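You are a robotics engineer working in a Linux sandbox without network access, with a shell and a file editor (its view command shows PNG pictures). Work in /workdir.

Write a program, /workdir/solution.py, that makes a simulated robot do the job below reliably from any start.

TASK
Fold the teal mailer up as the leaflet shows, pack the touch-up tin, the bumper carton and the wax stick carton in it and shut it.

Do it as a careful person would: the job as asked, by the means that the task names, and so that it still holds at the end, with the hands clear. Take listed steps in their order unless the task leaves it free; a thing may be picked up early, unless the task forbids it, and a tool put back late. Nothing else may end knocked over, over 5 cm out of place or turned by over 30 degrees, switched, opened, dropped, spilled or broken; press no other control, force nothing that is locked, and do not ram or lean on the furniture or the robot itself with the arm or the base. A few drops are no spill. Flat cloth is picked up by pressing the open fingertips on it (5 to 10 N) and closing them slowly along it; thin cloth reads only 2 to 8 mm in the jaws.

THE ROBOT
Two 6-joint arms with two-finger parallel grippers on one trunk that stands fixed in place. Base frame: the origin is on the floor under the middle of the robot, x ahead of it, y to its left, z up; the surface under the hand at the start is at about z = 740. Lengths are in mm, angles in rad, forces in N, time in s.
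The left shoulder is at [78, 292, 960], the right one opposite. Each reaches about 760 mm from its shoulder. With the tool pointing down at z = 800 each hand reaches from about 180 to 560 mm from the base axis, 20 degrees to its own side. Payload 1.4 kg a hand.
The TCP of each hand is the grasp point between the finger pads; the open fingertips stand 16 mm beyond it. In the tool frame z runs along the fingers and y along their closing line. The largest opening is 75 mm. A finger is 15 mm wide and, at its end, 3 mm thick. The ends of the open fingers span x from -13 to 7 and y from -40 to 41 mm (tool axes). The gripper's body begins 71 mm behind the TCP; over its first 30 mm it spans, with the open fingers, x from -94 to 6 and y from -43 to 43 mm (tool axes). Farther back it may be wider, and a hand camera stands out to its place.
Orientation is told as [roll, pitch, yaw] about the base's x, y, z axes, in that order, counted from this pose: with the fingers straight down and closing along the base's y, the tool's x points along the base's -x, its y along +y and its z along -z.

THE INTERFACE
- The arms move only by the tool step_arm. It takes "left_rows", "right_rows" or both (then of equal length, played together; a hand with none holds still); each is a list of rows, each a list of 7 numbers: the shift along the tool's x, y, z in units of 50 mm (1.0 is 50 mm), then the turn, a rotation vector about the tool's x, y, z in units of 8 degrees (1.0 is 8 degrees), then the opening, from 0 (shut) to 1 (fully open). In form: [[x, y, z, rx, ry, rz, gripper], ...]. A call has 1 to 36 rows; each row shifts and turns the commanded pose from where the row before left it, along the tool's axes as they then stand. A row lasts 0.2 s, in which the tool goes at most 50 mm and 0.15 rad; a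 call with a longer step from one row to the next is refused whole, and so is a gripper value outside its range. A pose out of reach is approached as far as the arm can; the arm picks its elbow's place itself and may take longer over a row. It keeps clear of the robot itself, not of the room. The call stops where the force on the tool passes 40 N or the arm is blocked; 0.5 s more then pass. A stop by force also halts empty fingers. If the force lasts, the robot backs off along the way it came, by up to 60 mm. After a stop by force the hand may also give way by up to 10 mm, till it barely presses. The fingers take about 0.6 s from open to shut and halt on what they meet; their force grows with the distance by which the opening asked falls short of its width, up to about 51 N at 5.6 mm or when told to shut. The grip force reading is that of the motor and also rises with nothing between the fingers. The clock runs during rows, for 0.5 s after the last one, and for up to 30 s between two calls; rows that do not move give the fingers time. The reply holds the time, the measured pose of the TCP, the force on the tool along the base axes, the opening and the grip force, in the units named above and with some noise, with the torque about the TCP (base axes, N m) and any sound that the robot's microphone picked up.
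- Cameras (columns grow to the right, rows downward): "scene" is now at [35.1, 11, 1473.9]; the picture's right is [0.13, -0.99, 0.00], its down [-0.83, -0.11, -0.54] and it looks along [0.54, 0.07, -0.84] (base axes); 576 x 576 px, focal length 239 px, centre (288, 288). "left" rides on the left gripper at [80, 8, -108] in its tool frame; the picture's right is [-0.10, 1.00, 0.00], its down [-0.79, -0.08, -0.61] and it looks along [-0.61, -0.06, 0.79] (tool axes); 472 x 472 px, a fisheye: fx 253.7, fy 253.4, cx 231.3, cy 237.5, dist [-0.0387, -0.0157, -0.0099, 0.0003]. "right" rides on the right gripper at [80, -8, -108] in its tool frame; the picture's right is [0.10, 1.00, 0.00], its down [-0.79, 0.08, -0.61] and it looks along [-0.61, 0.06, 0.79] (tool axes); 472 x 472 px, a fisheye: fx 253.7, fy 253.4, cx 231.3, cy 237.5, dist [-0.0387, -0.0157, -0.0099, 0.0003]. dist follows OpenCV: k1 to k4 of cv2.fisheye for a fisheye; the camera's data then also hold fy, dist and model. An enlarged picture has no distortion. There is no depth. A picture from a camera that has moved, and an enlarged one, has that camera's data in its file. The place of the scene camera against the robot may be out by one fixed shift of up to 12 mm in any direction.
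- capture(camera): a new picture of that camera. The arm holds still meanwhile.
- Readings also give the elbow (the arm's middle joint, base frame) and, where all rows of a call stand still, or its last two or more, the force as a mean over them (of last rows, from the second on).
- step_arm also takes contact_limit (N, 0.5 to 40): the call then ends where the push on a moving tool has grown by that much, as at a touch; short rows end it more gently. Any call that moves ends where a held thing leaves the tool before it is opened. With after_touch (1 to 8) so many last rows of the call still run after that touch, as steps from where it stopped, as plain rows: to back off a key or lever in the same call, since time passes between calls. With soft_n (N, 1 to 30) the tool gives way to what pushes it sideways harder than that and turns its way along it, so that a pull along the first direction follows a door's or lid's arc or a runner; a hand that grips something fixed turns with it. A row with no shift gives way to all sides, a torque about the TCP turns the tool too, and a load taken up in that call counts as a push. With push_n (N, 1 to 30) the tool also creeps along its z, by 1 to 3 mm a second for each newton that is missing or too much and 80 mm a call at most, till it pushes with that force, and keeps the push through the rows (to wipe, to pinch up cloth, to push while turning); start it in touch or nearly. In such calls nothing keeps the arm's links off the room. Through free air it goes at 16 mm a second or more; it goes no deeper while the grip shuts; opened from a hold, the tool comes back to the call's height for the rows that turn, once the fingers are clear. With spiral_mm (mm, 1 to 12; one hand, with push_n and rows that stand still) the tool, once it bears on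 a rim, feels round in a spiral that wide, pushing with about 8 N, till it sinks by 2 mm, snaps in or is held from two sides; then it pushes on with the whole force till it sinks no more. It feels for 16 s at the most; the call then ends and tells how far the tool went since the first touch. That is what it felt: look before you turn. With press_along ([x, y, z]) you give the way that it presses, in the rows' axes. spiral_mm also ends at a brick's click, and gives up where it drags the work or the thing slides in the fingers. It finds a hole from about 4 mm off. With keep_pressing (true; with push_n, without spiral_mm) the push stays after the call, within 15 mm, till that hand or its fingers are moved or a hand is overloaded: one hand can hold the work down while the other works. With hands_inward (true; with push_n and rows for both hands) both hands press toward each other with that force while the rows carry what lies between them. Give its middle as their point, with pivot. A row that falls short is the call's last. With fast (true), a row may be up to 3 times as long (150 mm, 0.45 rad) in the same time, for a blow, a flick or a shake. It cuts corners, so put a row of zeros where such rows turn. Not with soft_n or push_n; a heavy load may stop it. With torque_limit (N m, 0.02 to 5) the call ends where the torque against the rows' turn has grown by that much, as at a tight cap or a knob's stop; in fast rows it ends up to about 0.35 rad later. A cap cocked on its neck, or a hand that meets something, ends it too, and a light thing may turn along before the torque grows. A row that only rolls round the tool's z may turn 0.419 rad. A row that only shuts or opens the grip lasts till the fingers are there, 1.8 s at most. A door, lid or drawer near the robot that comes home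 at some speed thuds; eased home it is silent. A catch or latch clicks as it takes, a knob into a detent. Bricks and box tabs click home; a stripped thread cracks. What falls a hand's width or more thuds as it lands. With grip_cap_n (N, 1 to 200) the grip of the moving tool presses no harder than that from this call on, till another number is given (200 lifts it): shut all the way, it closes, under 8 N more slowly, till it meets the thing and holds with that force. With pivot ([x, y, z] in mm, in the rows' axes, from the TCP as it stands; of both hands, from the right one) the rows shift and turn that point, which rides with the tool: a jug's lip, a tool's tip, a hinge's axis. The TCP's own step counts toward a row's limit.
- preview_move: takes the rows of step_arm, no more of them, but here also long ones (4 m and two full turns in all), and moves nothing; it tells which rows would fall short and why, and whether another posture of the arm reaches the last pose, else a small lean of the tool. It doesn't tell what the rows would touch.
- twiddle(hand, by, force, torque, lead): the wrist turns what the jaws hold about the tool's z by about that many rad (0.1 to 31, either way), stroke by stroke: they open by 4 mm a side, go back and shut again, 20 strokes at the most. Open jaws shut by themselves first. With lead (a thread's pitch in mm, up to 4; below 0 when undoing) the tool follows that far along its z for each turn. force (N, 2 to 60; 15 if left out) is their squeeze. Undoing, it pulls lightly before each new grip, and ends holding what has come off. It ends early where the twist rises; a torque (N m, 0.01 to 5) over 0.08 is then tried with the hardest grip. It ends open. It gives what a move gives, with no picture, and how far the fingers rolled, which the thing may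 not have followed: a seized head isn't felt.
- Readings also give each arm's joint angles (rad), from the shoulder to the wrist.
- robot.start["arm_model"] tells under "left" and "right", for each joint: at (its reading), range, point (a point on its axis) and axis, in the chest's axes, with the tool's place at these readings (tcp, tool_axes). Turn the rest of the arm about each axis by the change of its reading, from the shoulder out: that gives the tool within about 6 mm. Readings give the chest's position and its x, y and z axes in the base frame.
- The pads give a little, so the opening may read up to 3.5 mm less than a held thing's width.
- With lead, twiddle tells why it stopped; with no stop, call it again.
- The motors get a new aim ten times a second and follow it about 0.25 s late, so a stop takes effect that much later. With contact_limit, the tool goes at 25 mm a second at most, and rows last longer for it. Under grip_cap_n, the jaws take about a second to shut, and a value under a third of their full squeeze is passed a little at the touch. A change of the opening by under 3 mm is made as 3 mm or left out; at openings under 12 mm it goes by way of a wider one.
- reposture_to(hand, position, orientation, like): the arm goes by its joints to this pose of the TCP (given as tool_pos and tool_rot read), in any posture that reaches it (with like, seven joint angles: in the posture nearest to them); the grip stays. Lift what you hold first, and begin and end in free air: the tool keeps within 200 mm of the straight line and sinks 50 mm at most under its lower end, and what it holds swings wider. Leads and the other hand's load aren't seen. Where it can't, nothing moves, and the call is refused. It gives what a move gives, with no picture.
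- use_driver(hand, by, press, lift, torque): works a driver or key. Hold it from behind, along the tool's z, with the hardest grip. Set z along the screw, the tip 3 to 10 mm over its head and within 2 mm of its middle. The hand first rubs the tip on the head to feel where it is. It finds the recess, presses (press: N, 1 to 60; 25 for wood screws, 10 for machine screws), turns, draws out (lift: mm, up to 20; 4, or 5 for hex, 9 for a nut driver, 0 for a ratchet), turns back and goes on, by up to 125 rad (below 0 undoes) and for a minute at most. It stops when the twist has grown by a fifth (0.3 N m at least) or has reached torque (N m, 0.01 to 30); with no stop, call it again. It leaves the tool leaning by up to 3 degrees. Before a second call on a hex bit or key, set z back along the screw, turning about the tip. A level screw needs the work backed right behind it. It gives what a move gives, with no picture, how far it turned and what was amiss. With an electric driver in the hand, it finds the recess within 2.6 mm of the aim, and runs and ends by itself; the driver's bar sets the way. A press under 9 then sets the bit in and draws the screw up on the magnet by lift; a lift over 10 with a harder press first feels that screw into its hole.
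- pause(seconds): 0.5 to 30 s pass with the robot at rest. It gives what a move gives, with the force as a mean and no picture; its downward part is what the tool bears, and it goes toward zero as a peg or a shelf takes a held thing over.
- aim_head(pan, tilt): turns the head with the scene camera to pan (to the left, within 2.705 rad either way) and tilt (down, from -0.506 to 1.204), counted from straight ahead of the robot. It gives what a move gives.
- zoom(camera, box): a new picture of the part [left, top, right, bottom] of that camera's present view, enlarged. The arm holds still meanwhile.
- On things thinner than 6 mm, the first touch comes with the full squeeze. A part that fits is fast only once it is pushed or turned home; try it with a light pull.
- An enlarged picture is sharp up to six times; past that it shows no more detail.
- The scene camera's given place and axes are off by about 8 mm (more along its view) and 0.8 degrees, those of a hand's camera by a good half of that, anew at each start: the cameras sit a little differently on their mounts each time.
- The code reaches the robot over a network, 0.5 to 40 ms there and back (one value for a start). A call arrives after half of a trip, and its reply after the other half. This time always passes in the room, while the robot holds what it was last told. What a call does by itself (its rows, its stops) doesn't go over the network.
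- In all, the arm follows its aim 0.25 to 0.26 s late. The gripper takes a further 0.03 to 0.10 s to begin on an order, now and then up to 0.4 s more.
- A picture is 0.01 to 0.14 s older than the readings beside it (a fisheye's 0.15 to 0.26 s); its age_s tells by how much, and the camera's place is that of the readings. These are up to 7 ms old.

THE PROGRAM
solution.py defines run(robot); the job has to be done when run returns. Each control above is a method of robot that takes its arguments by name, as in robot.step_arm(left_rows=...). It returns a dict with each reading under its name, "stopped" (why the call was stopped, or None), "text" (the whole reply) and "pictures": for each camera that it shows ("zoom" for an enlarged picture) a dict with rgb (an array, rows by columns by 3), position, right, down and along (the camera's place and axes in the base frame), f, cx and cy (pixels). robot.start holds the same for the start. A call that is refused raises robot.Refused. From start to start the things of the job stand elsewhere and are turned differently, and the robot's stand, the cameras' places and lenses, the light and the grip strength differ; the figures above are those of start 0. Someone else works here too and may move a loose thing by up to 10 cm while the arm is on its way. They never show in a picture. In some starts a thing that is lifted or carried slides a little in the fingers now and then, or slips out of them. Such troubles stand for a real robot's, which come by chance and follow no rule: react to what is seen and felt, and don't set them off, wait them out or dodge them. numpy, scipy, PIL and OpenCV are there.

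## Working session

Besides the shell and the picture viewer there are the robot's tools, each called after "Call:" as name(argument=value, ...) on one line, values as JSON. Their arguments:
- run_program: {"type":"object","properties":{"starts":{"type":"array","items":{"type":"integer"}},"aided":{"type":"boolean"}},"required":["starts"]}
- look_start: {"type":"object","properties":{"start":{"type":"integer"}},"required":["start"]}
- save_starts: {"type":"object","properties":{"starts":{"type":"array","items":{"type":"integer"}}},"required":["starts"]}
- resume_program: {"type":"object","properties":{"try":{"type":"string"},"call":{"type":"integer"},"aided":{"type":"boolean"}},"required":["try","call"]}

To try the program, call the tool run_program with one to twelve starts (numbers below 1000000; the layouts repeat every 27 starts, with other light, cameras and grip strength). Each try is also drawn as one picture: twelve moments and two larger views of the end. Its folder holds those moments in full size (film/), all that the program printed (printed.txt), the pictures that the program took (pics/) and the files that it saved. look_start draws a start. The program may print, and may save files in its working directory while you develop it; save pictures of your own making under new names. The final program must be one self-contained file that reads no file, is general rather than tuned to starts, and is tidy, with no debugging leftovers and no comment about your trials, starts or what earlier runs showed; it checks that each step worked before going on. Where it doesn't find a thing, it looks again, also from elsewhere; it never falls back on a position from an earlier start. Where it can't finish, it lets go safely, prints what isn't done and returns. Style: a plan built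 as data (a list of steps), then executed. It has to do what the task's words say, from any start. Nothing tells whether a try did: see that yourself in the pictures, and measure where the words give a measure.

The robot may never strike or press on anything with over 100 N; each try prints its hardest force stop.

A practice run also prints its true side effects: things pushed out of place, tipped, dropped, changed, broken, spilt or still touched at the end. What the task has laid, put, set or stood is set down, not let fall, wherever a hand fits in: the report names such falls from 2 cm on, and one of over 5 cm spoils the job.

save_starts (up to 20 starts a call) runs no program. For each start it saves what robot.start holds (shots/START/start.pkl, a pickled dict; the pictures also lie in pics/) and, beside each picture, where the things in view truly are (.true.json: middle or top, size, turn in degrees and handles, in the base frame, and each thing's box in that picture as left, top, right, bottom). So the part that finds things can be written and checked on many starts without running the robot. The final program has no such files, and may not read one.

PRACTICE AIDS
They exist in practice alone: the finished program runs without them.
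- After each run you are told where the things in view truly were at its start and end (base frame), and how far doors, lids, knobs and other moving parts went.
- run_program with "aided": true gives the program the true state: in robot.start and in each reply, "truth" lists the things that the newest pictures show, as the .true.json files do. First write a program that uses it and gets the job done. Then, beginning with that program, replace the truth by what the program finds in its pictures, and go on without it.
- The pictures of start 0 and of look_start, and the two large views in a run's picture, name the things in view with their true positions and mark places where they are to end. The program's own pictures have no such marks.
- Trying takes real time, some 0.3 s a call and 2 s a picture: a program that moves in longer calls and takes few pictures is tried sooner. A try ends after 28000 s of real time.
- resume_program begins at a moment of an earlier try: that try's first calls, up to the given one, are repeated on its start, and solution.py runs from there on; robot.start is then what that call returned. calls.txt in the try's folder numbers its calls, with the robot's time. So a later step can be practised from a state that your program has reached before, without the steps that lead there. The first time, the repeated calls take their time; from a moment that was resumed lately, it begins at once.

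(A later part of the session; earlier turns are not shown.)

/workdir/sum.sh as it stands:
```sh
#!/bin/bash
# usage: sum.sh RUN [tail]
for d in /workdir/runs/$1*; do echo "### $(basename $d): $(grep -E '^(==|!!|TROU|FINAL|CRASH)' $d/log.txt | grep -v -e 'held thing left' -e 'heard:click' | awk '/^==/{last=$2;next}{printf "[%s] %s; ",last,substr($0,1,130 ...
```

Call:
run_program(starts=[78,73,62,65,81,82], aided=true)

```text
start 78: the program ran to its end; ended at 1137 s after 666 calls; force stops 0; side effects: none; picture: runs/127_start78/film.png
truly, at the start (base frame, mm): teal mailer middle [254.0, 54.0, 741.0], turned -100.0 degrees; touch-up tin middle [521.0, 254.0, 751.0], turned 54.0 degrees; teal mailer inside top [258.0, 54.0, 743.0], turned -100.0 degrees; bumper carton middle [402.0, -210.0, 750.0], turned 1.0 degrees; wax stick carton middle [487.0, -387.0, 749.0], turned -123.0 degrees; teal mailer right back ear middle [320.0, -85.0, 741.0], turned to 0.0 degrees (shut 90.0, open 0.0); teal mailer right lid wing middle [410.0, -94.0, 741.0], turned to 0.0 degrees (shut 90.0, open 0.0); teal mailer right inner wall middle [215.0, -155.0, 741.0], turned to 0.0 degrees (shut 90.0, open 0.0); teal mailer right wall top middle [222.0, -118.0, 741.0], turned to 0.0 degrees (shut 90.0, open 0.0); teal mailer right outer wall middle [229.0, -81.0, 741.0], turned to -0.0 degrees (shut 90.0, open 0.0); teal mailer back wall middle [344.0, 38.0, 741.0], turned to -0.0 degrees (shut 90.0, open 0.0); teal mailer front wall middle [165.0, 71.0, 741.0], turned to -0.0 degrees (shut 90.0, open 0.0); teal mailer left outer wall middle [279.0, 190.0, 741.0], turned to -0.0 degrees (shut 90.0, open 0.0); teal mailer left back ear middle [365.0,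 161.0, 741.0], turned to 0.0 degrees (shut 90.0, open 0.0); teal mailer left front ear middle [189.0, 194.0, 741.0], turned to -0.0 degrees (shut 90.0, open 0.0); teal mailer left wall top middle [286.0, 227.0, 741.0], turned to 0.0 degrees (shut 90.0, open 0.0)
truly, at the end (base frame, mm): teal mailer middle [415.0, 2.0, 741.0], turned -90.0 degrees; touch-up tin middle [418.0, 58.0, 754.0], turned 54.0 degrees; teal mailer inside top [419.0, 2.0, 743.0], turned -90.0 degrees; bumper carton middle [424.0, -11.0, 753.0], turned 0.0 degrees; wax stick carton middle [411.0, -63.0, 752.0], turned -180.0 degrees; teal mailer right wall top middle [415.0, -98.0, 811.0], turned to 80.6 degrees (shut 90.0, open 0.0); teal mailer right front ear middle [383.0, -98.0, 775.0], turned to 89.5 degrees (shut 90.0, open 0.0); teal mailer left wall top middle [416.0, 102.0, 811.0], turned to 80.7 degrees (shut 90.0, open 0.0); teal mailer left front ear middle [384.0, 102.0, 775.0], turned to 89.5 degrees (shut 90.0, open 0.0); teal mailer right outer wall middle [415.0, -102.0, 776.0], turned to 89.7 degrees (shut 90.0, open 0.0); teal mailer left outer wall middle [416.0, 105.0, 776.0], turned to 89.7 degrees (shut 90.0, open 0.0); teal mailer right inner wall middle [415.0, -95.0, 778.0], turned to 98.7 degrees (shut 90.0, open 0.0); teal mailer left inner wall middle [416.0, 98.0, 778.0], turned to 98.6 degrees (shut 90.0, open 0.0); teal mailer right lid wing middle [417.0, -88.0, 783.0], turned to 95.8 degrees (shut 90.0, open 0.0); teal mailer left lid wing middle [417.0, 92.0, 783.0], turned to 94.0 degrees (shut 90.0, open 0.0)
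truly, parts that move: teal mailer right back ear turns from 90 (shut) to 0 (open) degrees: 0 at the start, -74 to 167 on the way, 89.5 at the end; teal mailer right lid wing turns from 90 (shut) to 0 (open) degrees: 0 at the start, -27.5 to 167.3 on the way, 95.8 at the end; teal mailer right inner wall turns from 90 (shut) to 0 (open) degrees: 0 at the start, 0 to 108 on the way, 98.7 at the end; teal mailer right wall top turns from 90 (shut) to 0 (open) degrees: 0 at the start, -1.6 to 99.5 on the way, 80.6 at the end; teal mailer right outer wall turns from 90 (shut) to 0 (open) degrees: -0 at the start, -0 to 90.5 on the way, 89.7 at the end; teal mailer back wall turns from 90 (shut) to 0 (open) degrees: -0 at the start, -0 to 161.2 on the way, 90.9 at the end; teal mailer front wall turns from 90 (shut) to 0 (open) degrees: -0 at the start, -0 to 162.4 on the way, 89.4 at the end; teal mailer left outer wall turns from 90 (shut) to 0 (open) degrees: -0 at the start, -3.4 to 90.5 on the way, 89.7 at the end

start 73: the program ran to its end; ended at 1384 s after 842 calls; force stops 0; side effects: none; picture: runs/127_start73/film.png
truly, at the start (base frame, mm): teal mailer middle [380.0, -76.0, 741.0], turned -77.0 degrees; touch-up tin middle [512.0, 192.0, 751.0], turned -6.0 degrees; teal mailer inside top [384.0, -75.0, 743.0], turned -77.0 degrees; bumper carton middle [563.0, -361.0, 750.0], turned 154.0 degrees; wax stick carton middle [676.0, -259.0, 749.0], turned 6.0 degrees; teal mailer right front ear middle [322.0, -219.0, 741.0], turned to -0.0 degrees (shut 90.0, open 0.0); teal mailer left front ear middle [264.0, 25.0, 741.0], turned to -0.0 degrees (shut 90.0, open 0.0); teal mailer right outer wall middle [412.0, -211.0,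 741.0], turned to -0.0 degrees (shut 90.0, open 0.0); teal mailer left outer wall middle [348.0, 58.0, 741.0], turned to -0.0 degrees (shut 90.0, open 0.0); teal mailer left wall top middle [339.0, 95.0, 741.0], turned to 0.0 degrees (shut 90.0, open 0.0); teal mailer right wall top middle [421.0, -247.0, 741.0], turned to 0.0 degrees (shut 90.0, open 0.0); teal mailer left inner wall middle [331.0, 131.0, 741.0], turned to 0.0 degrees (shut 90.0, open 0.0); teal mailer front wall middle [292.0, -97.0, 741.0], turned to 0.0 degrees (shut 90.0, open 0.0); teal mailer right inner wall middle [429.0, -284.0, 741.0], turned to 0.0 degrees (shut 90.0, open 0.0); teal mailer right back ear middle [496.0, -177.0, 741.0], turned to 0.0 degrees (shut 90.0, open 0.0); teal mailer left back ear middle [438.0, 66.0, 741.0], turned to 0.0 degrees (shut 90.0, open 0.0)
truly, at the end (base frame, mm): teal mailer middle [614.0, -18.0, 741.0], turned -84.0 degrees; touch-up tin middle [600.0, 49.0, 754.0], turned 14.0 degrees; teal mailer inside top [618.0, -18.0, 743.0], turned -84.0 degrees; bumper carton middle [614.0, -30.0, 753.0], turned -173.0 degrees; wax stick carton middle [614.0, -95.0, 752.0], turned 8.0 degrees
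truly, parts that move: teal mailer right front ear turns from 90 (shut) to 0 (open) degrees: -0 at the start, -77.1 to 159.1 on the way, 89.5 at the end; teal mailer left front ear turns from 90 (shut) to 0 (open) degrees: -0 at the start, -77.1 to 158.4 on the way, 89.5 at the end; teal mailer right outer wall turns from 90 (shut) to 0 (open) degrees: -0 at the start, -0.2 to 90.4 on the way, 89.7 at the end; teal mailer left outer wall turns from 90 (shut) to 0 (open) degrees: -0 at the start, -3 to 90.4 on the way, 89.7 at the end; teal mailer left wall top turns from 90 (shut) to 0 (open) degrees: 0 at the start, -0.9 to 99 on the way, 81 at the end; teal mailer right wall top turns from 90 (shut) to 0 (open) degrees: 0 at the start, -0.6 to 99.2 on the way, 81.1 at the end; teal mailer left inner wall turns from 90 (shut) to 0 (open) degrees: 0 at the start, 0 to 110.2 on the way, 98.3 at the end; teal mailer front wall turns from 90 (shut) to 0 (open) degrees: 0 at the start, 0 to 162.4 on the way, 89.6 at the end
Trouble in the step "tuck the flap in": the tuck flap has slipped from the fingers.
Trouble in the step "tuck the flap in": the tuck flap has slipped from the fingers.
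Trouble in the step "press the lid shut": it does not look right.
Trouble in the step "tuck the flap in": the tuck flap has slipped from the fingers.
Trouble in the step "press the lid shut": it does not look right.
Trouble in the step "press the lid shut": the mailer is not as expected.
Trouble in the step "press the lid shut": the mailer is not to be seen.

start 62: the program ran to its end; ended at 1134 s after 660 calls; force stops 0; side effects: none; picture: runs/127_start62/film.png
truly, at the start (base frame, mm): teal mailer middle [523.0, 59.0, 741.0], turned 59.0 degrees; touch-up tin middle [547.0, 517.0, 751.0], turned -33.0 degrees; teal mailer inside top [519.0, 61.0, 743.0], turned 59.0 degrees; bumper carton middle [380.0, -231.0, 750.0], turned -100.0 degrees; wax stick carton middle [605.0, -267.0, 749.0], turned 40.0 degrees; teal mailer tuck flap middle [295.0, 197.0, 741.0], turned to -0.0 degrees (shut 90.0, open 0.0); teal mailer lid middle [368.0, 153.0, 741.0], turned to -0.0 degrees (shut 90.0, open 0.0); teal mailer right lid wing middle [429.0, 253.0, 741.0], turned to 0.0 degrees (shut 90.0, open 0.0); teal mailer back wall middle [445.0, 106.0, 741.0], turned to -0.0 degrees (shut 90.0, open 0.0); teal mailer left lid wing middle [308.0, 52.0, 741.0], turned to 0.0 degrees (shut 90.0, open 0.0); teal mailer right back ear middle [511.0, 213.0, 741.0], turned to 0.0 degrees (shut 90.0, open 0.0); teal mailer left back ear middle [381.0, -1.0, 741.0], turned to 0.0 degrees (shut 90.0, open 0.0); teal mailer right outer wall middle [594.0, 177.0, 741.0], turned to -0.0 degrees (shut 90.0, open 0.0); teal mailer right wall top middle [614.0, 210.0, 741.0], turned to 0.0 degrees (shut 90.0, open 0.0); teal mailer left outer wall middle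 [451.0, -59.0, 741.0], turned to -0.0 degrees (shut 90.0, open 0.0); teal mailer right inner wall middle [633.0, 242.0, 741.0], turned to 0.0 degrees (shut 90.0, open 0.0)
truly, at the end (base frame, mm): teal mailer middle [433.0, -2.0, 741.0], turned -91.0 degrees; touch-up tin middle [430.0, 50.0, 754.0], turned -59.0 degrees; teal mailer inside top [437.0, -2.0, 743.0], turned -91.0 degrees; bumper carton middle [437.0, -13.0, 753.0], turned 179.0 degrees; wax stick carton middle [432.0, -68.0, 752.0], turned -1.0 degrees; teal mailer right wall top middle [432.0, -102.0, 811.0], turned to 80.5 degrees (shut 90.0, open 0.0); teal mailer right front ear middle [400.0, -101.0, 775.0], turned to 89.5 degrees (shut 90.0, open 0.0); teal mailer left front ear middle [403.0, 99.0, 775.0], turned to 89.5 degrees (shut 90.0, open 0.0); teal mailer left wall top middle [435.0, 99.0, 811.0], turned to 80.7 degrees (shut 90.0, open 0.0); teal mailer right outer wall middle [432.0, -105.0, 776.0], turned to 89.7 degrees (shut 90.0, open 0.0); teal mailer right inner wall middle [432.0, -98.0, 778.0], turned to 98.8 degrees (shut 90.0, open 0.0); teal mailer left outer wall middle [435.0, 102.0, 776.0], turned to 89.7 degrees (shut 90.0, open 0.0); teal mailer right lid wing middle [434.0, -91.0, 783.0], turned to 95.7 degrees (shut 90.0, open 0.0); teal mailer left inner wall middle [435.0, 95.0, 778.0], turned to 98.6 degrees (shut 90.0, open 0.0); teal mailer left lid wing middle [436.0, 87.0, 783.0], turned to 98.0 degrees (shut 90.0, open 0.0)
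truly, parts that move: teal mailer tuck flap turns from 90 (shut) to 0 (open) degrees: -0 at the start, -0.1 to 114.8 on the way, 88.1 at the end; teal mailer lid turns from 90 (shut) to 0 (open) degrees: -0 at the start, -5.7 to 91.5 on the way, 91.5 at the end; teal mailer right lid wing turns from 90 (shut) to 0 (open) degrees: 0 at the start, -21.9 to 167 on the way, 95.7 at the end; teal mailer back wall turns from 90 (shut) to 0 (open) degrees: -0 at the start, -0.1 to 161.9 on the way, 90.9 at the end; teal mailer left lid wing turns from 90 (shut) to 0 (open) degrees: 0 at the start, -1.7 to 172 on the way, 98 at the end; teal mailer right back ear turns from 90 (shut) to 0 (open) degrees: 0 at the start, -76.6 to 158.5 on the way, 89.5 at the end; teal mailer left back ear turns from 90 (shut) to 0 (open) degrees: 0 at the start, -76.6 to 158 on the way, 89.5 at the end; teal mailer right outer wall turns from 90 (shut) to 0 (open) degrees: -0 at the start, -0 to 90.4 on the way, 89.7 at the end

start 65: the program ran to its end; ended at 1124 s after 664 calls; force stops 0; side effects: none; picture: runs/127_start65/film.png
truly, at the start (base frame, mm): teal mailer middle [264.0, 10.0, 741.0], turned -65.0 degrees; touch-up tin middle [365.0, 314.0, 751.0], turned 30.0 degrees; teal mailer inside top [267.0, 12.0, 743.0], turned -65.0 degrees; bumper carton middle [282.0, -309.0, 750.0], turned -162.0 degrees; wax stick carton middle [519.0, -268.0, 749.0], turned 126.0 degrees; teal mailer right inner wall middle [354.0, -183.0, 741.0], turned to 0.0 degrees (shut 90.0, open 0.0); teal mailer back wall middle [346.0, 49.0, 741.0], turned to -0.0 degrees (shut 90.0, open 0.0); teal mailer left back ear middle [292.0, 161.0, 741.0], turned to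 0.0 degrees (shut 90.0, open 0.0); teal mailer right wall top middle [338.0, -149.0, 741.0], turned to 0.0 degrees (shut 90.0, open 0.0); teal mailer left lid wing middle [377.0, 193.0, 741.0], turned to 0.0 degrees (shut 90.0, open 0.0); teal mailer lid middle [427.0, 87.0, 741.0], turned to -0.0 degrees (shut 90.0, open 0.0); teal mailer right outer wall middle [322.0, -115.0, 741.0], turned to -0.0 degrees (shut 90.0, open 0.0); teal mailer left outer wall middle [205.0, 135.0, 741.0], turned to -0.0 degrees (shut 90.0, open 0.0); teal mailer left wall top middle [189.0, 169.0, 741.0], turned to 0.0 degrees (shut 90.0, open 0.0); teal mailer right back ear middle [398.0, -65.0, 741.0], turned to 0.0 degrees (shut 90.0, open 0.0); teal mailer right front ear middle [236.0, -141.0, 741.0], turned to -0.0 degrees (shut 90.0, open 0.0)
truly, at the end (base frame, mm): teal mailer middle [431.0, -8.0, 741.0], turned -87.0 degrees; touch-up tin middle [426.0, 40.0, 754.0], turned 30.0 degrees; teal mailer inside top [435.0, -8.0, 743.0], turned -87.0 degrees; bumper carton middle [438.0, -21.0, 753.0], turned -177.0 degrees; wax stick carton middle [442.0, -75.0, 752.0], turned -177.0 degrees; teal mailer right wall top middle [437.0, -108.0, 811.0], turned to 80.6 degrees (shut 90.0, open 0.0); teal mailer left wall top middle [425.0, 92.0, 811.0], turned to 80.5 degrees (shut 90.0, open 0.0); teal mailer right outer wall middle [437.0, -111.0, 776.0], turned to 89.7 degrees (shut 90.0, open 0.0); teal mailer right inner wall middle [437.0, -104.0, 778.0], turned to 98.7 degrees (shut 90.0, open 0.0); teal mailer left outer wall middle [425.0, 95.0, 776.0], turned to 89.7 degrees (shut 90.0, open 0.0); teal mailer right lid wing middle [438.0, -97.0, 783.0], turned to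 95.4 degrees (shut 90.0, open 0.0); teal mailer left inner wall middle [425.0, 88.0, 778.0], turned to 98.8 degrees (shut 90.0, open 0.0); teal mailer left lid wing middle [428.0, 81.0, 783.0], turned to 96.2 degrees (shut 90.0, open 0.0)
truly, parts that move: teal mailer right inner wall turns from 90 (shut) to 0 (open) degrees: 0 at the start, 0 to 110.1 on the way, 98.7 at the end; teal mailer back wall turns from 90 (shut) to 0 (open) degrees: -0 at the start, -0 to 161.7 on the way, 90.9 at the end; teal mailer left back ear turns from 90 (shut) to 0 (open) degrees: 0 at the start, -75.9 to 158 on the way, 89.5 at the end; teal mailer right wall top turns from 90 (shut) to 0 (open) degrees: 0 at the start, -0.7 to 99 on the way, 80.6 at the end; teal mailer left lid wing turns from 90 (shut) to 0 (open) degrees: 0 at the start, -0.1 to 172 on the way, 96.2 at the end; teal mailer lid turns from 90 (shut) to 0 (open) degrees: -0 at the start, -6.2 to 91.5 on the way, 91.5 at the end; teal mailer right outer wall turns from 90 (shut) to 0 (open) degrees: -0 at the start, -0 to 90.5 on the way, 89.7 at the end; teal mailer left outer wall turns from 90 (shut) to 0 (open) degrees: -0 at the start, -3.2 to 90.5 on the way, 89.7 at the end

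start 81: the program ran to its end; ended at 1059 s after 615 calls; force stops 0; side effects: none; picture: runs/127_start81/film.png
truly, at the start (base frame, mm): teal mailer middle [440.0, 57.0, 741.0], turned -71.0 degrees; touch-up tin middle [645.0, 437.0, 751.0], turned 155.0 degrees; teal mailer inside top [444.0, 58.0, 743.0], turned -71.0 degrees; bumper carton middle [640.0, -152.0, 750.0], turned 142.0 degrees; wax stick carton middle [466.0, -243.0, 749.0], turned 179.0 degrees; teal mailer left wall top middle [382.0, 222.0, 741.0], turned to 0.0 degrees (shut 90.0, open 0.0); teal mailer left inner wall middle [369.0, 258.0, 741.0], turned to 0.0 degrees (shut 90.0, open 0.0); teal mailer left outer wall middle [394.0, 187.0, 741.0], turned to -0.0 degrees (shut 90.0, open 0.0); teal mailer left front ear middle [314.0, 145.0, 741.0], turned to -0.0 degrees (shut 90.0, open 0.0); teal mailer left back ear middle [483.0, 204.0, 741.0], turned to 0.0 degrees (shut 90.0, open 0.0); teal mailer front wall middle [355.0, 26.0, 741.0], turned to 0.0 degrees (shut 90.0, open 0.0); teal mailer back wall middle [526.0, 87.0, 741.0], turned to -0.0 degrees (shut 90.0, open 0.0); teal mailer left lid wing middle [571.0, 227.0, 741.0], turned to 0.0 degrees (shut 90.0, open 0.0); teal mailer lid middle [610.0, 116.0, 741.0], turned to -0.0 degrees (shut 90.0, open 0.0); teal mailer right front ear middle [397.0, -91.0, 741.0], turned to -0.0 degrees (shut 90.0, open 0.0); teal mailer right outer wall middle [486.0, -74.0, 741.0], turned to -0.0 degrees (shut 90.0, open 0.0)
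truly, at the end (base frame, mm): teal mailer middle [429.0, 0.0, 741.0], turned -93.0 degrees; touch-up tin middle [431.0, 53.0, 754.0], turned 140.0 degrees; teal mailer inside top [433.0, 0.0, 743.0], turned -93.0 degrees; bumper carton middle [423.0, -12.0, 753.0], turned 178.0 degrees; wax stick carton middle [421.0, -66.0, 752.0], turned 178.0 degrees; teal mailer right wall top middle [424.0, -100.0, 811.0], turned to 81.2 degrees (shut 90.0, open 0.0); teal mailer right front ear middle [393.0, -99.0, 775.0], turned to 89.5 degrees (shut 90.0, open 0.0); teal mailer left front ear middle [402.0, 101.0, 775.0], turned to 89.5 degrees (shut 90.0, open 0.0); teal mailer left wall top middle [433.0, 100.0, 811.0], turned to 80.6 degrees (shut 90.0, open 0.0); teal mailer right outer wall middle [424.0, -103.0, 776.0], turned to 89.7 degrees (shut 90.0, open 0.0); teal mailer right inner wall middle [424.0, -96.0, 778.0], turned to 98.1 degrees (shut 90.0, open 0.0); teal mailer left outer wall middle [433.0, 103.0, 776.0], turned to 89.7 degrees (shut 90.0, open 0.0); teal mailer right lid wing middle [426.0, -89.0, 783.0], turned to 96.3 degrees (shut 90.0, open 0.0); teal mailer left inner wall middle [433.0, 96.0, 778.0], turned to 98.7 degrees (shut 90.0, open 0.0); teal mailer left lid wing middle [435.0, 89.0, 783.0], turned to 96.7 degrees (shut 90.0, open 0.0)
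truly, parts that move: teal mailer left wall top turns from 90 (shut) to 0 (open) degrees: 0 at the start, -0.9 to 99.2 on the way, 80.6 at the end; teal mailer left inner wall turns from 90 (shut) to 0 (open) degrees: 0 at the start, 0 to 109.5 on the way, 98.7 at the end; teal mailer left outer wall turns from 90 (shut) to 0 (open) degrees: -0 at the start, -3.5 to 90.4 on the way, 89.7 at the end; teal mailer left front ear turns from 90 (shut) to 0 (open) degrees: -0 at the start, -77.2 to 160.7 on the way, 89.5 at the end; teal mailer left back ear turns from 90 (shut) to 0 (open) degrees: 0 at the start, -77.1 to 151.2 on the way, 89.5 at the end; teal mailer front wall turns from 90 (shut) to 0 (open) degrees: 0 at the start, 0 to 162.4 on the way, 89.4 at the end; teal mailer back wall turns from 90 (shut) to 0 (open) degrees: -0 at the start, -0 to 162.1 on the way, 90.9 at the end; teal mailer left lid wing turns from 90 (shut) to 0 (open) degrees: 0 at the start, 0 to 168.9 on the way, 96.7 at the end

start 82: the program ran to its end; ended at 1140 s after 652 calls; force stops 0; side effects: none; picture: runs/127_start82/film.png
truly, at the start (base frame, mm): teal mailer middle [461.0, 11.0, 741.0], turned -57.0 degrees; touch-up tin middle [534.0, 298.0, 751.0], turned -71.0 degrees; teal mailer inside top [464.0, 14.0, 743.0], turned -57.0 degrees; bumper carton middle [467.0, -381.0, 750.0], turned 167.0 degrees; wax stick carton middle [714.0, -113.0, 749.0], turned 85.0 degrees; teal mailer left front ear middle [318.0, 67.0, 741.0], turned to -0.0 degrees (shut 90.0, open 0.0); teal mailer left wall top middle [365.0, 159.0, 741.0], turned to 0.0 degrees (shut 90.0, open 0.0); teal mailer left outer wall middle [386.0, 127.0, 741.0],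 turned to -0.0 degrees (shut 90.0, open 0.0); teal mailer left inner wall middle [345.0, 190.0, 741.0], turned to 0.0 degrees (shut 90.0, open 0.0); teal mailer right front ear middle [454.0, -142.0, 741.0], turned to -0.0 degrees (shut 90.0, open 0.0); teal mailer front wall middle [385.0, -38.0, 741.0], turned to 0.0 degrees (shut 90.0, open 0.0); teal mailer left back ear middle [468.0, 165.0, 741.0], turned to 0.0 degrees (shut 90.0, open 0.0); teal mailer right outer wall middle [536.0, -104.0, 741.0], turned to -0.0 degrees (shut 90.0, open 0.0); teal mailer right wall top middle [557.0, -136.0, 741.0], turned to 0.0 degrees (shut 90.0, open 0.0); teal mailer right inner wall middle [577.0, -167.0, 741.0], turned to 0.0 degrees (shut 90.0, open 0.0); teal mailer back wall middle [537.0, 61.0, 741.0], turned to -0.0 degrees (shut 90.0, open 0.0)
truly, at the end (base frame, mm): teal mailer middle [416.0, 2.0, 741.0], turned -91.0 degrees; touch-up tin middle [420.0, 53.0, 754.0], turned -70.0 degrees; teal mailer inside top [420.0, 2.0, 743.0], turned -91.0 degrees; bumper carton middle [422.0, -9.0, 753.0], turned 180.0 degrees; wax stick carton middle [417.0, -61.0, 752.0], turned -2.0 degrees; teal mailer right wall top middle [415.0, -98.0, 811.0], turned to 80.2 degrees (shut 90.0, open 0.0); teal mailer right front ear middle [383.0, -98.0, 775.0], turned to 89.5 degrees (shut 90.0, open 0.0); teal mailer left wall top middle [417.0, 102.0, 811.0], turned to 80.7 degrees (shut 90.0, open 0.0); teal mailer left front ear middle [385.0, 103.0, 775.0], turned to 89.5 degrees (shut 90.0, open 0.0); teal mailer right outer wall middle [415.0, -101.0, 776.0], turned to 89.7 degrees (shut 90.0, open 0.0); teal mailer left outer wall middle [417.0, 106.0, 776.0],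 turned to 89.7 degrees (shut 90.0, open 0.0); teal mailer right inner wall middle [415.0, -94.0, 778.0], turned to 99.1 degrees (shut 90.0, open 0.0); teal mailer left inner wall middle [417.0, 99.0, 778.0], turned to 98.7 degrees (shut 90.0, open 0.0); teal mailer right lid wing middle [417.0, -89.0, 783.0], turned to 92.5 degrees (shut 90.0, open 0.0); teal mailer left lid wing middle [418.0, 93.0, 783.0], turned to 92.4 degrees (shut 90.0, open 0.0)
truly, parts that move: teal mailer left front ear turns from 90 (shut) to 0 (open) degrees: -0 at the start, -77.7 to 160.1 on the way, 89.5 at the end; teal mailer left wall top turns from 90 (shut) to 0 (open) degrees: 0 at the start, -0.9 to 99.4 on the way, 80.7 at the end; teal mailer left outer wall turns from 90 (shut) to 0 (open) degrees: -0 at the start, -3.6 to 90.4 on the way, 89.7 at the end; teal mailer left inner wall turns from 90 (shut) to 0 (open) degrees: 0 at the start, 0 to 110.2 on the way, 98.7 at the end; teal mailer right front ear turns from 90 (shut) to 0 (open) degrees: -0 at the start, -77.7 to 164.1 on the way, 89.5 at the end; teal mailer front wall turns from 90 (shut) to 0 (open) degrees: 0 at the start, 0 to 162.5 on the way, 89.4 at the end; teal mailer left back ear turns from 90 (shut) to 0 (open) degrees: 0 at the start, -78.8 to 155 on the way, 89.5 at the end; teal mailer right outer wall turns from 90 (shut) to 0 (open) degrees: -0 at the start, -0 to 90.5 on the way, 89.7 at the end
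```

```bash
cd /workdir && ./sum.sh 127; for d in runs/127*; do echo -n "$(basename $d) "; awk '/^== 8 /{p=1} /^(== 9 |RECOV)/{if(p)exit} p' $d/log.txt | grep -o 'm\[[-0-9,]*\]-[0-9]*\| front=[0-9]*' | tr '\n' ' '; echo; grep -e 'take:1[01]' -e level: $d/log.txt | grep -o '^\[[0-9]*\] t\|off[-0-9]*' | tr '\n' ' '; echo; done
```

```text
### 127_start62: [28] FINAL ok lid~89 lt=81 lw=98 lid=92 rt=80 rw=96 tuck=88; last: 28
### 127_start65: [28] FINAL ok lid~89 lt=80 lw=96 lid=92 rt=81 rw=95 tuck=88; last: 28
### 127_start73: [27] TROUBLE 27 the tuck flap has slipped from the fingers; [27] TROUBLE 27 the tuck flap has slipped from the fingers; [28] TROUBLE 28 it does not look right; [27] TROUBLE 27 the tuck flap has slipped from the fingers; [28] TROUBLE 28 it does not look right; [28] FINAL UNDONE press the lid shut lid~23 lt=81 lw=95 lid=46 rt=81 rw=96 tuck=69; last: 28
### 127_start78: [28] FINAL ok lid~88 lt=81 lw=94 lid=92 rt=81 rw=96 tuck=88; last: 28
### 127_start81: [28] FINAL ok lid~90 lt=81 lw=97 lid=92 rt=81 rw=96 tuck=88; last: 28
### 127_start82: [28] FINAL ok lid~90 lt=81 lw=92 lid=92 rt=80 rw=92 tuck=88; last: 28
127_start62  front=85 m[423,3]-89  front=109  front=133  front=150  front=158  front=162  front=137  front=97 
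[121] t off-4 [144] t [187] t [208] t off8 off-4 [238] t off11 off-18 [264] t [299] t [332] t [424] t 
127_start65  front=77 m[412,2]-89  front=108 m[421,-1]-86  front=132 m[422,-1]-86  front=149  front=155  front=135  front=95 
[93] t off-20 off-9 off-6 off5 [130] t [172] t [194] t off-22 off-13 off7 [225] t off-23 off0 [252] t [287] t [320] t [410] t 
127_start73  front=87  front=109 m[415,-2]-90  front=135  front=150  front=160  front=142  front=96 
[59] t off-10 off4 [83] t [117] t [137] t off22 off-4 [167] t off-19 off-1 off21 [193] t [228] t [261] t [347] t 
127_start78  front=86  front=109  front=135  front=150  front=160  front=142  front=96 
[105] t off-2 [139] t [184] t [204] t off-4 [234] t off2 [258] t [293] t [326] t [413] t 
127_start81 m[409,-1]-90  front=89  front=108  front=135  front=150  front=160  front=143  front=96 
[88] t off-10 off2 [112] t [144] t [166] t off-13 off0 [196] t off-17 off21 [221] t [256] t [289] t [375] t 
127_start82  front=88 m[409,1]-89  front=111  front=135  front=150  front=162  front=142  front=96 
[127] t off-8 [150] t [182] t [204] t off-19 off-0 off13 [236] t off14 off-29 [261] t [296] t [329] t [415] t 
```

```bash
cd /workdir && ls && wc -l src/*.py dev.py && cat go.sh && cat lid.sh && cat stp.sh && cat sum.sh
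```

```text
balls.npy
base.py
bot.py
card.py
clr.py
coll.pkl
dev.py
ed.py
find.py
geo.py
go.sh
last.sh
lid.sh
mont.py
mount.py
near.py
old
pics
plan.py
runs
shots
sol.py
solution.py
src
start0
steps.py
stp.sh
sum.sh
tc.py
things.py
tops.sh
track.py
   133 src/1_geometry.py
   116 src/2_mailer.py
   337 src/3_vision.py
   414 src/4_robot.py
   554 src/5_folding.py
   402 src/6_things.py
   159 src/7_plan.py
   115 dev.py
  2230 total
#!/bin/bash
# usage: go.sh FROMSTEP|- UPTO [run-prefix] [shake list] : builds solution.py to go on after step number FROMSTEP, prints try and call; go.sh final
cd /workdir; f=""; cat src/*.py > solution.py; [ "$1" = final ] && exit
if [ "$1" != "-" ]; then f=$(ls /workdir/runs/$3*/$1.ck | tail -1); d=$(dirname $f); echo $(basename $d) $(grep "SAVED $1 " $d/log.txt | tail -1); fi
cat dev.py >> solution.py; echo "FROM='$f'; UPTO=$2; SHAKE=[$4]" >> solution.py
#!/bin/bash
# lid.sh RUN...: (lid/tuck, box x) at each look of tuck_in
python3 - "$@" <<'P'
import sys,re,glob
for r in sys.argv[1:]:
  for d in sorted(glob.glob(f'/workdir/runs/{r}*')):
    A={}; o=[]
    for l in open(d+'/log.txt'):
        if l.startswith('[') and ' see ' not in l:
            for k,v in re.findall(r' (lid|tuck)=(-?\d+)',l): A[k]=v
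            if m:=re.search(r' m\[(\d+),(-?\d+)\]',l): A['x']=m[1]
        if m:=re.search(r'see r tuck_in\S* \d+ ([\d.]+)',l): o.append(f"{A.get('lid')}/{A.get('tuck')}@{A.get('x')}"+(f"({m[1]})" if float(m[1])<.45 else ''))
        if re.match(r'TROUBLE 2[678]',l): o.append('TROUBLE')
        if l.startswith('FINAL'): o.append(l[6:8]+'@'+A.get('x',''))
    print(d.split('/')[-1],*o)
P
#!/bin/bash
# usage: stp.sh RUNPREFIX step [step...] : the log of these steps
r=$1; shift
for d in /workdir/runs/$r*; do echo "### $(basename $d)"; for s in "$@"; do awk -v s=$s '/^==/{on=($2==s)} on' $d/log.txt | grep -v -e SAVED  | sed -E "s,(bum|tou|wax)\[[^ ]* ${KEEP:+XX},,g" | cut -c1-190; done; done
#!/bin/bash
# usage: sum.sh RUN [tail]
for d in /workdir/runs/$1*; do echo "### $(basename $d): $(grep -E '^(==|!!|TROU|FINAL|CRASH)' $d/log.txt | grep -v -e 'held thing left' -e 'heard:click' | awk '/^==/{last=$2;next}{printf "[%s] %s; ",last,substr($0,1,130)}END{print "last:",last}')"; [ "${2:-0}" != 0 ] && tail -$2 $d/log.txt | cut -c1-200; done; true
```

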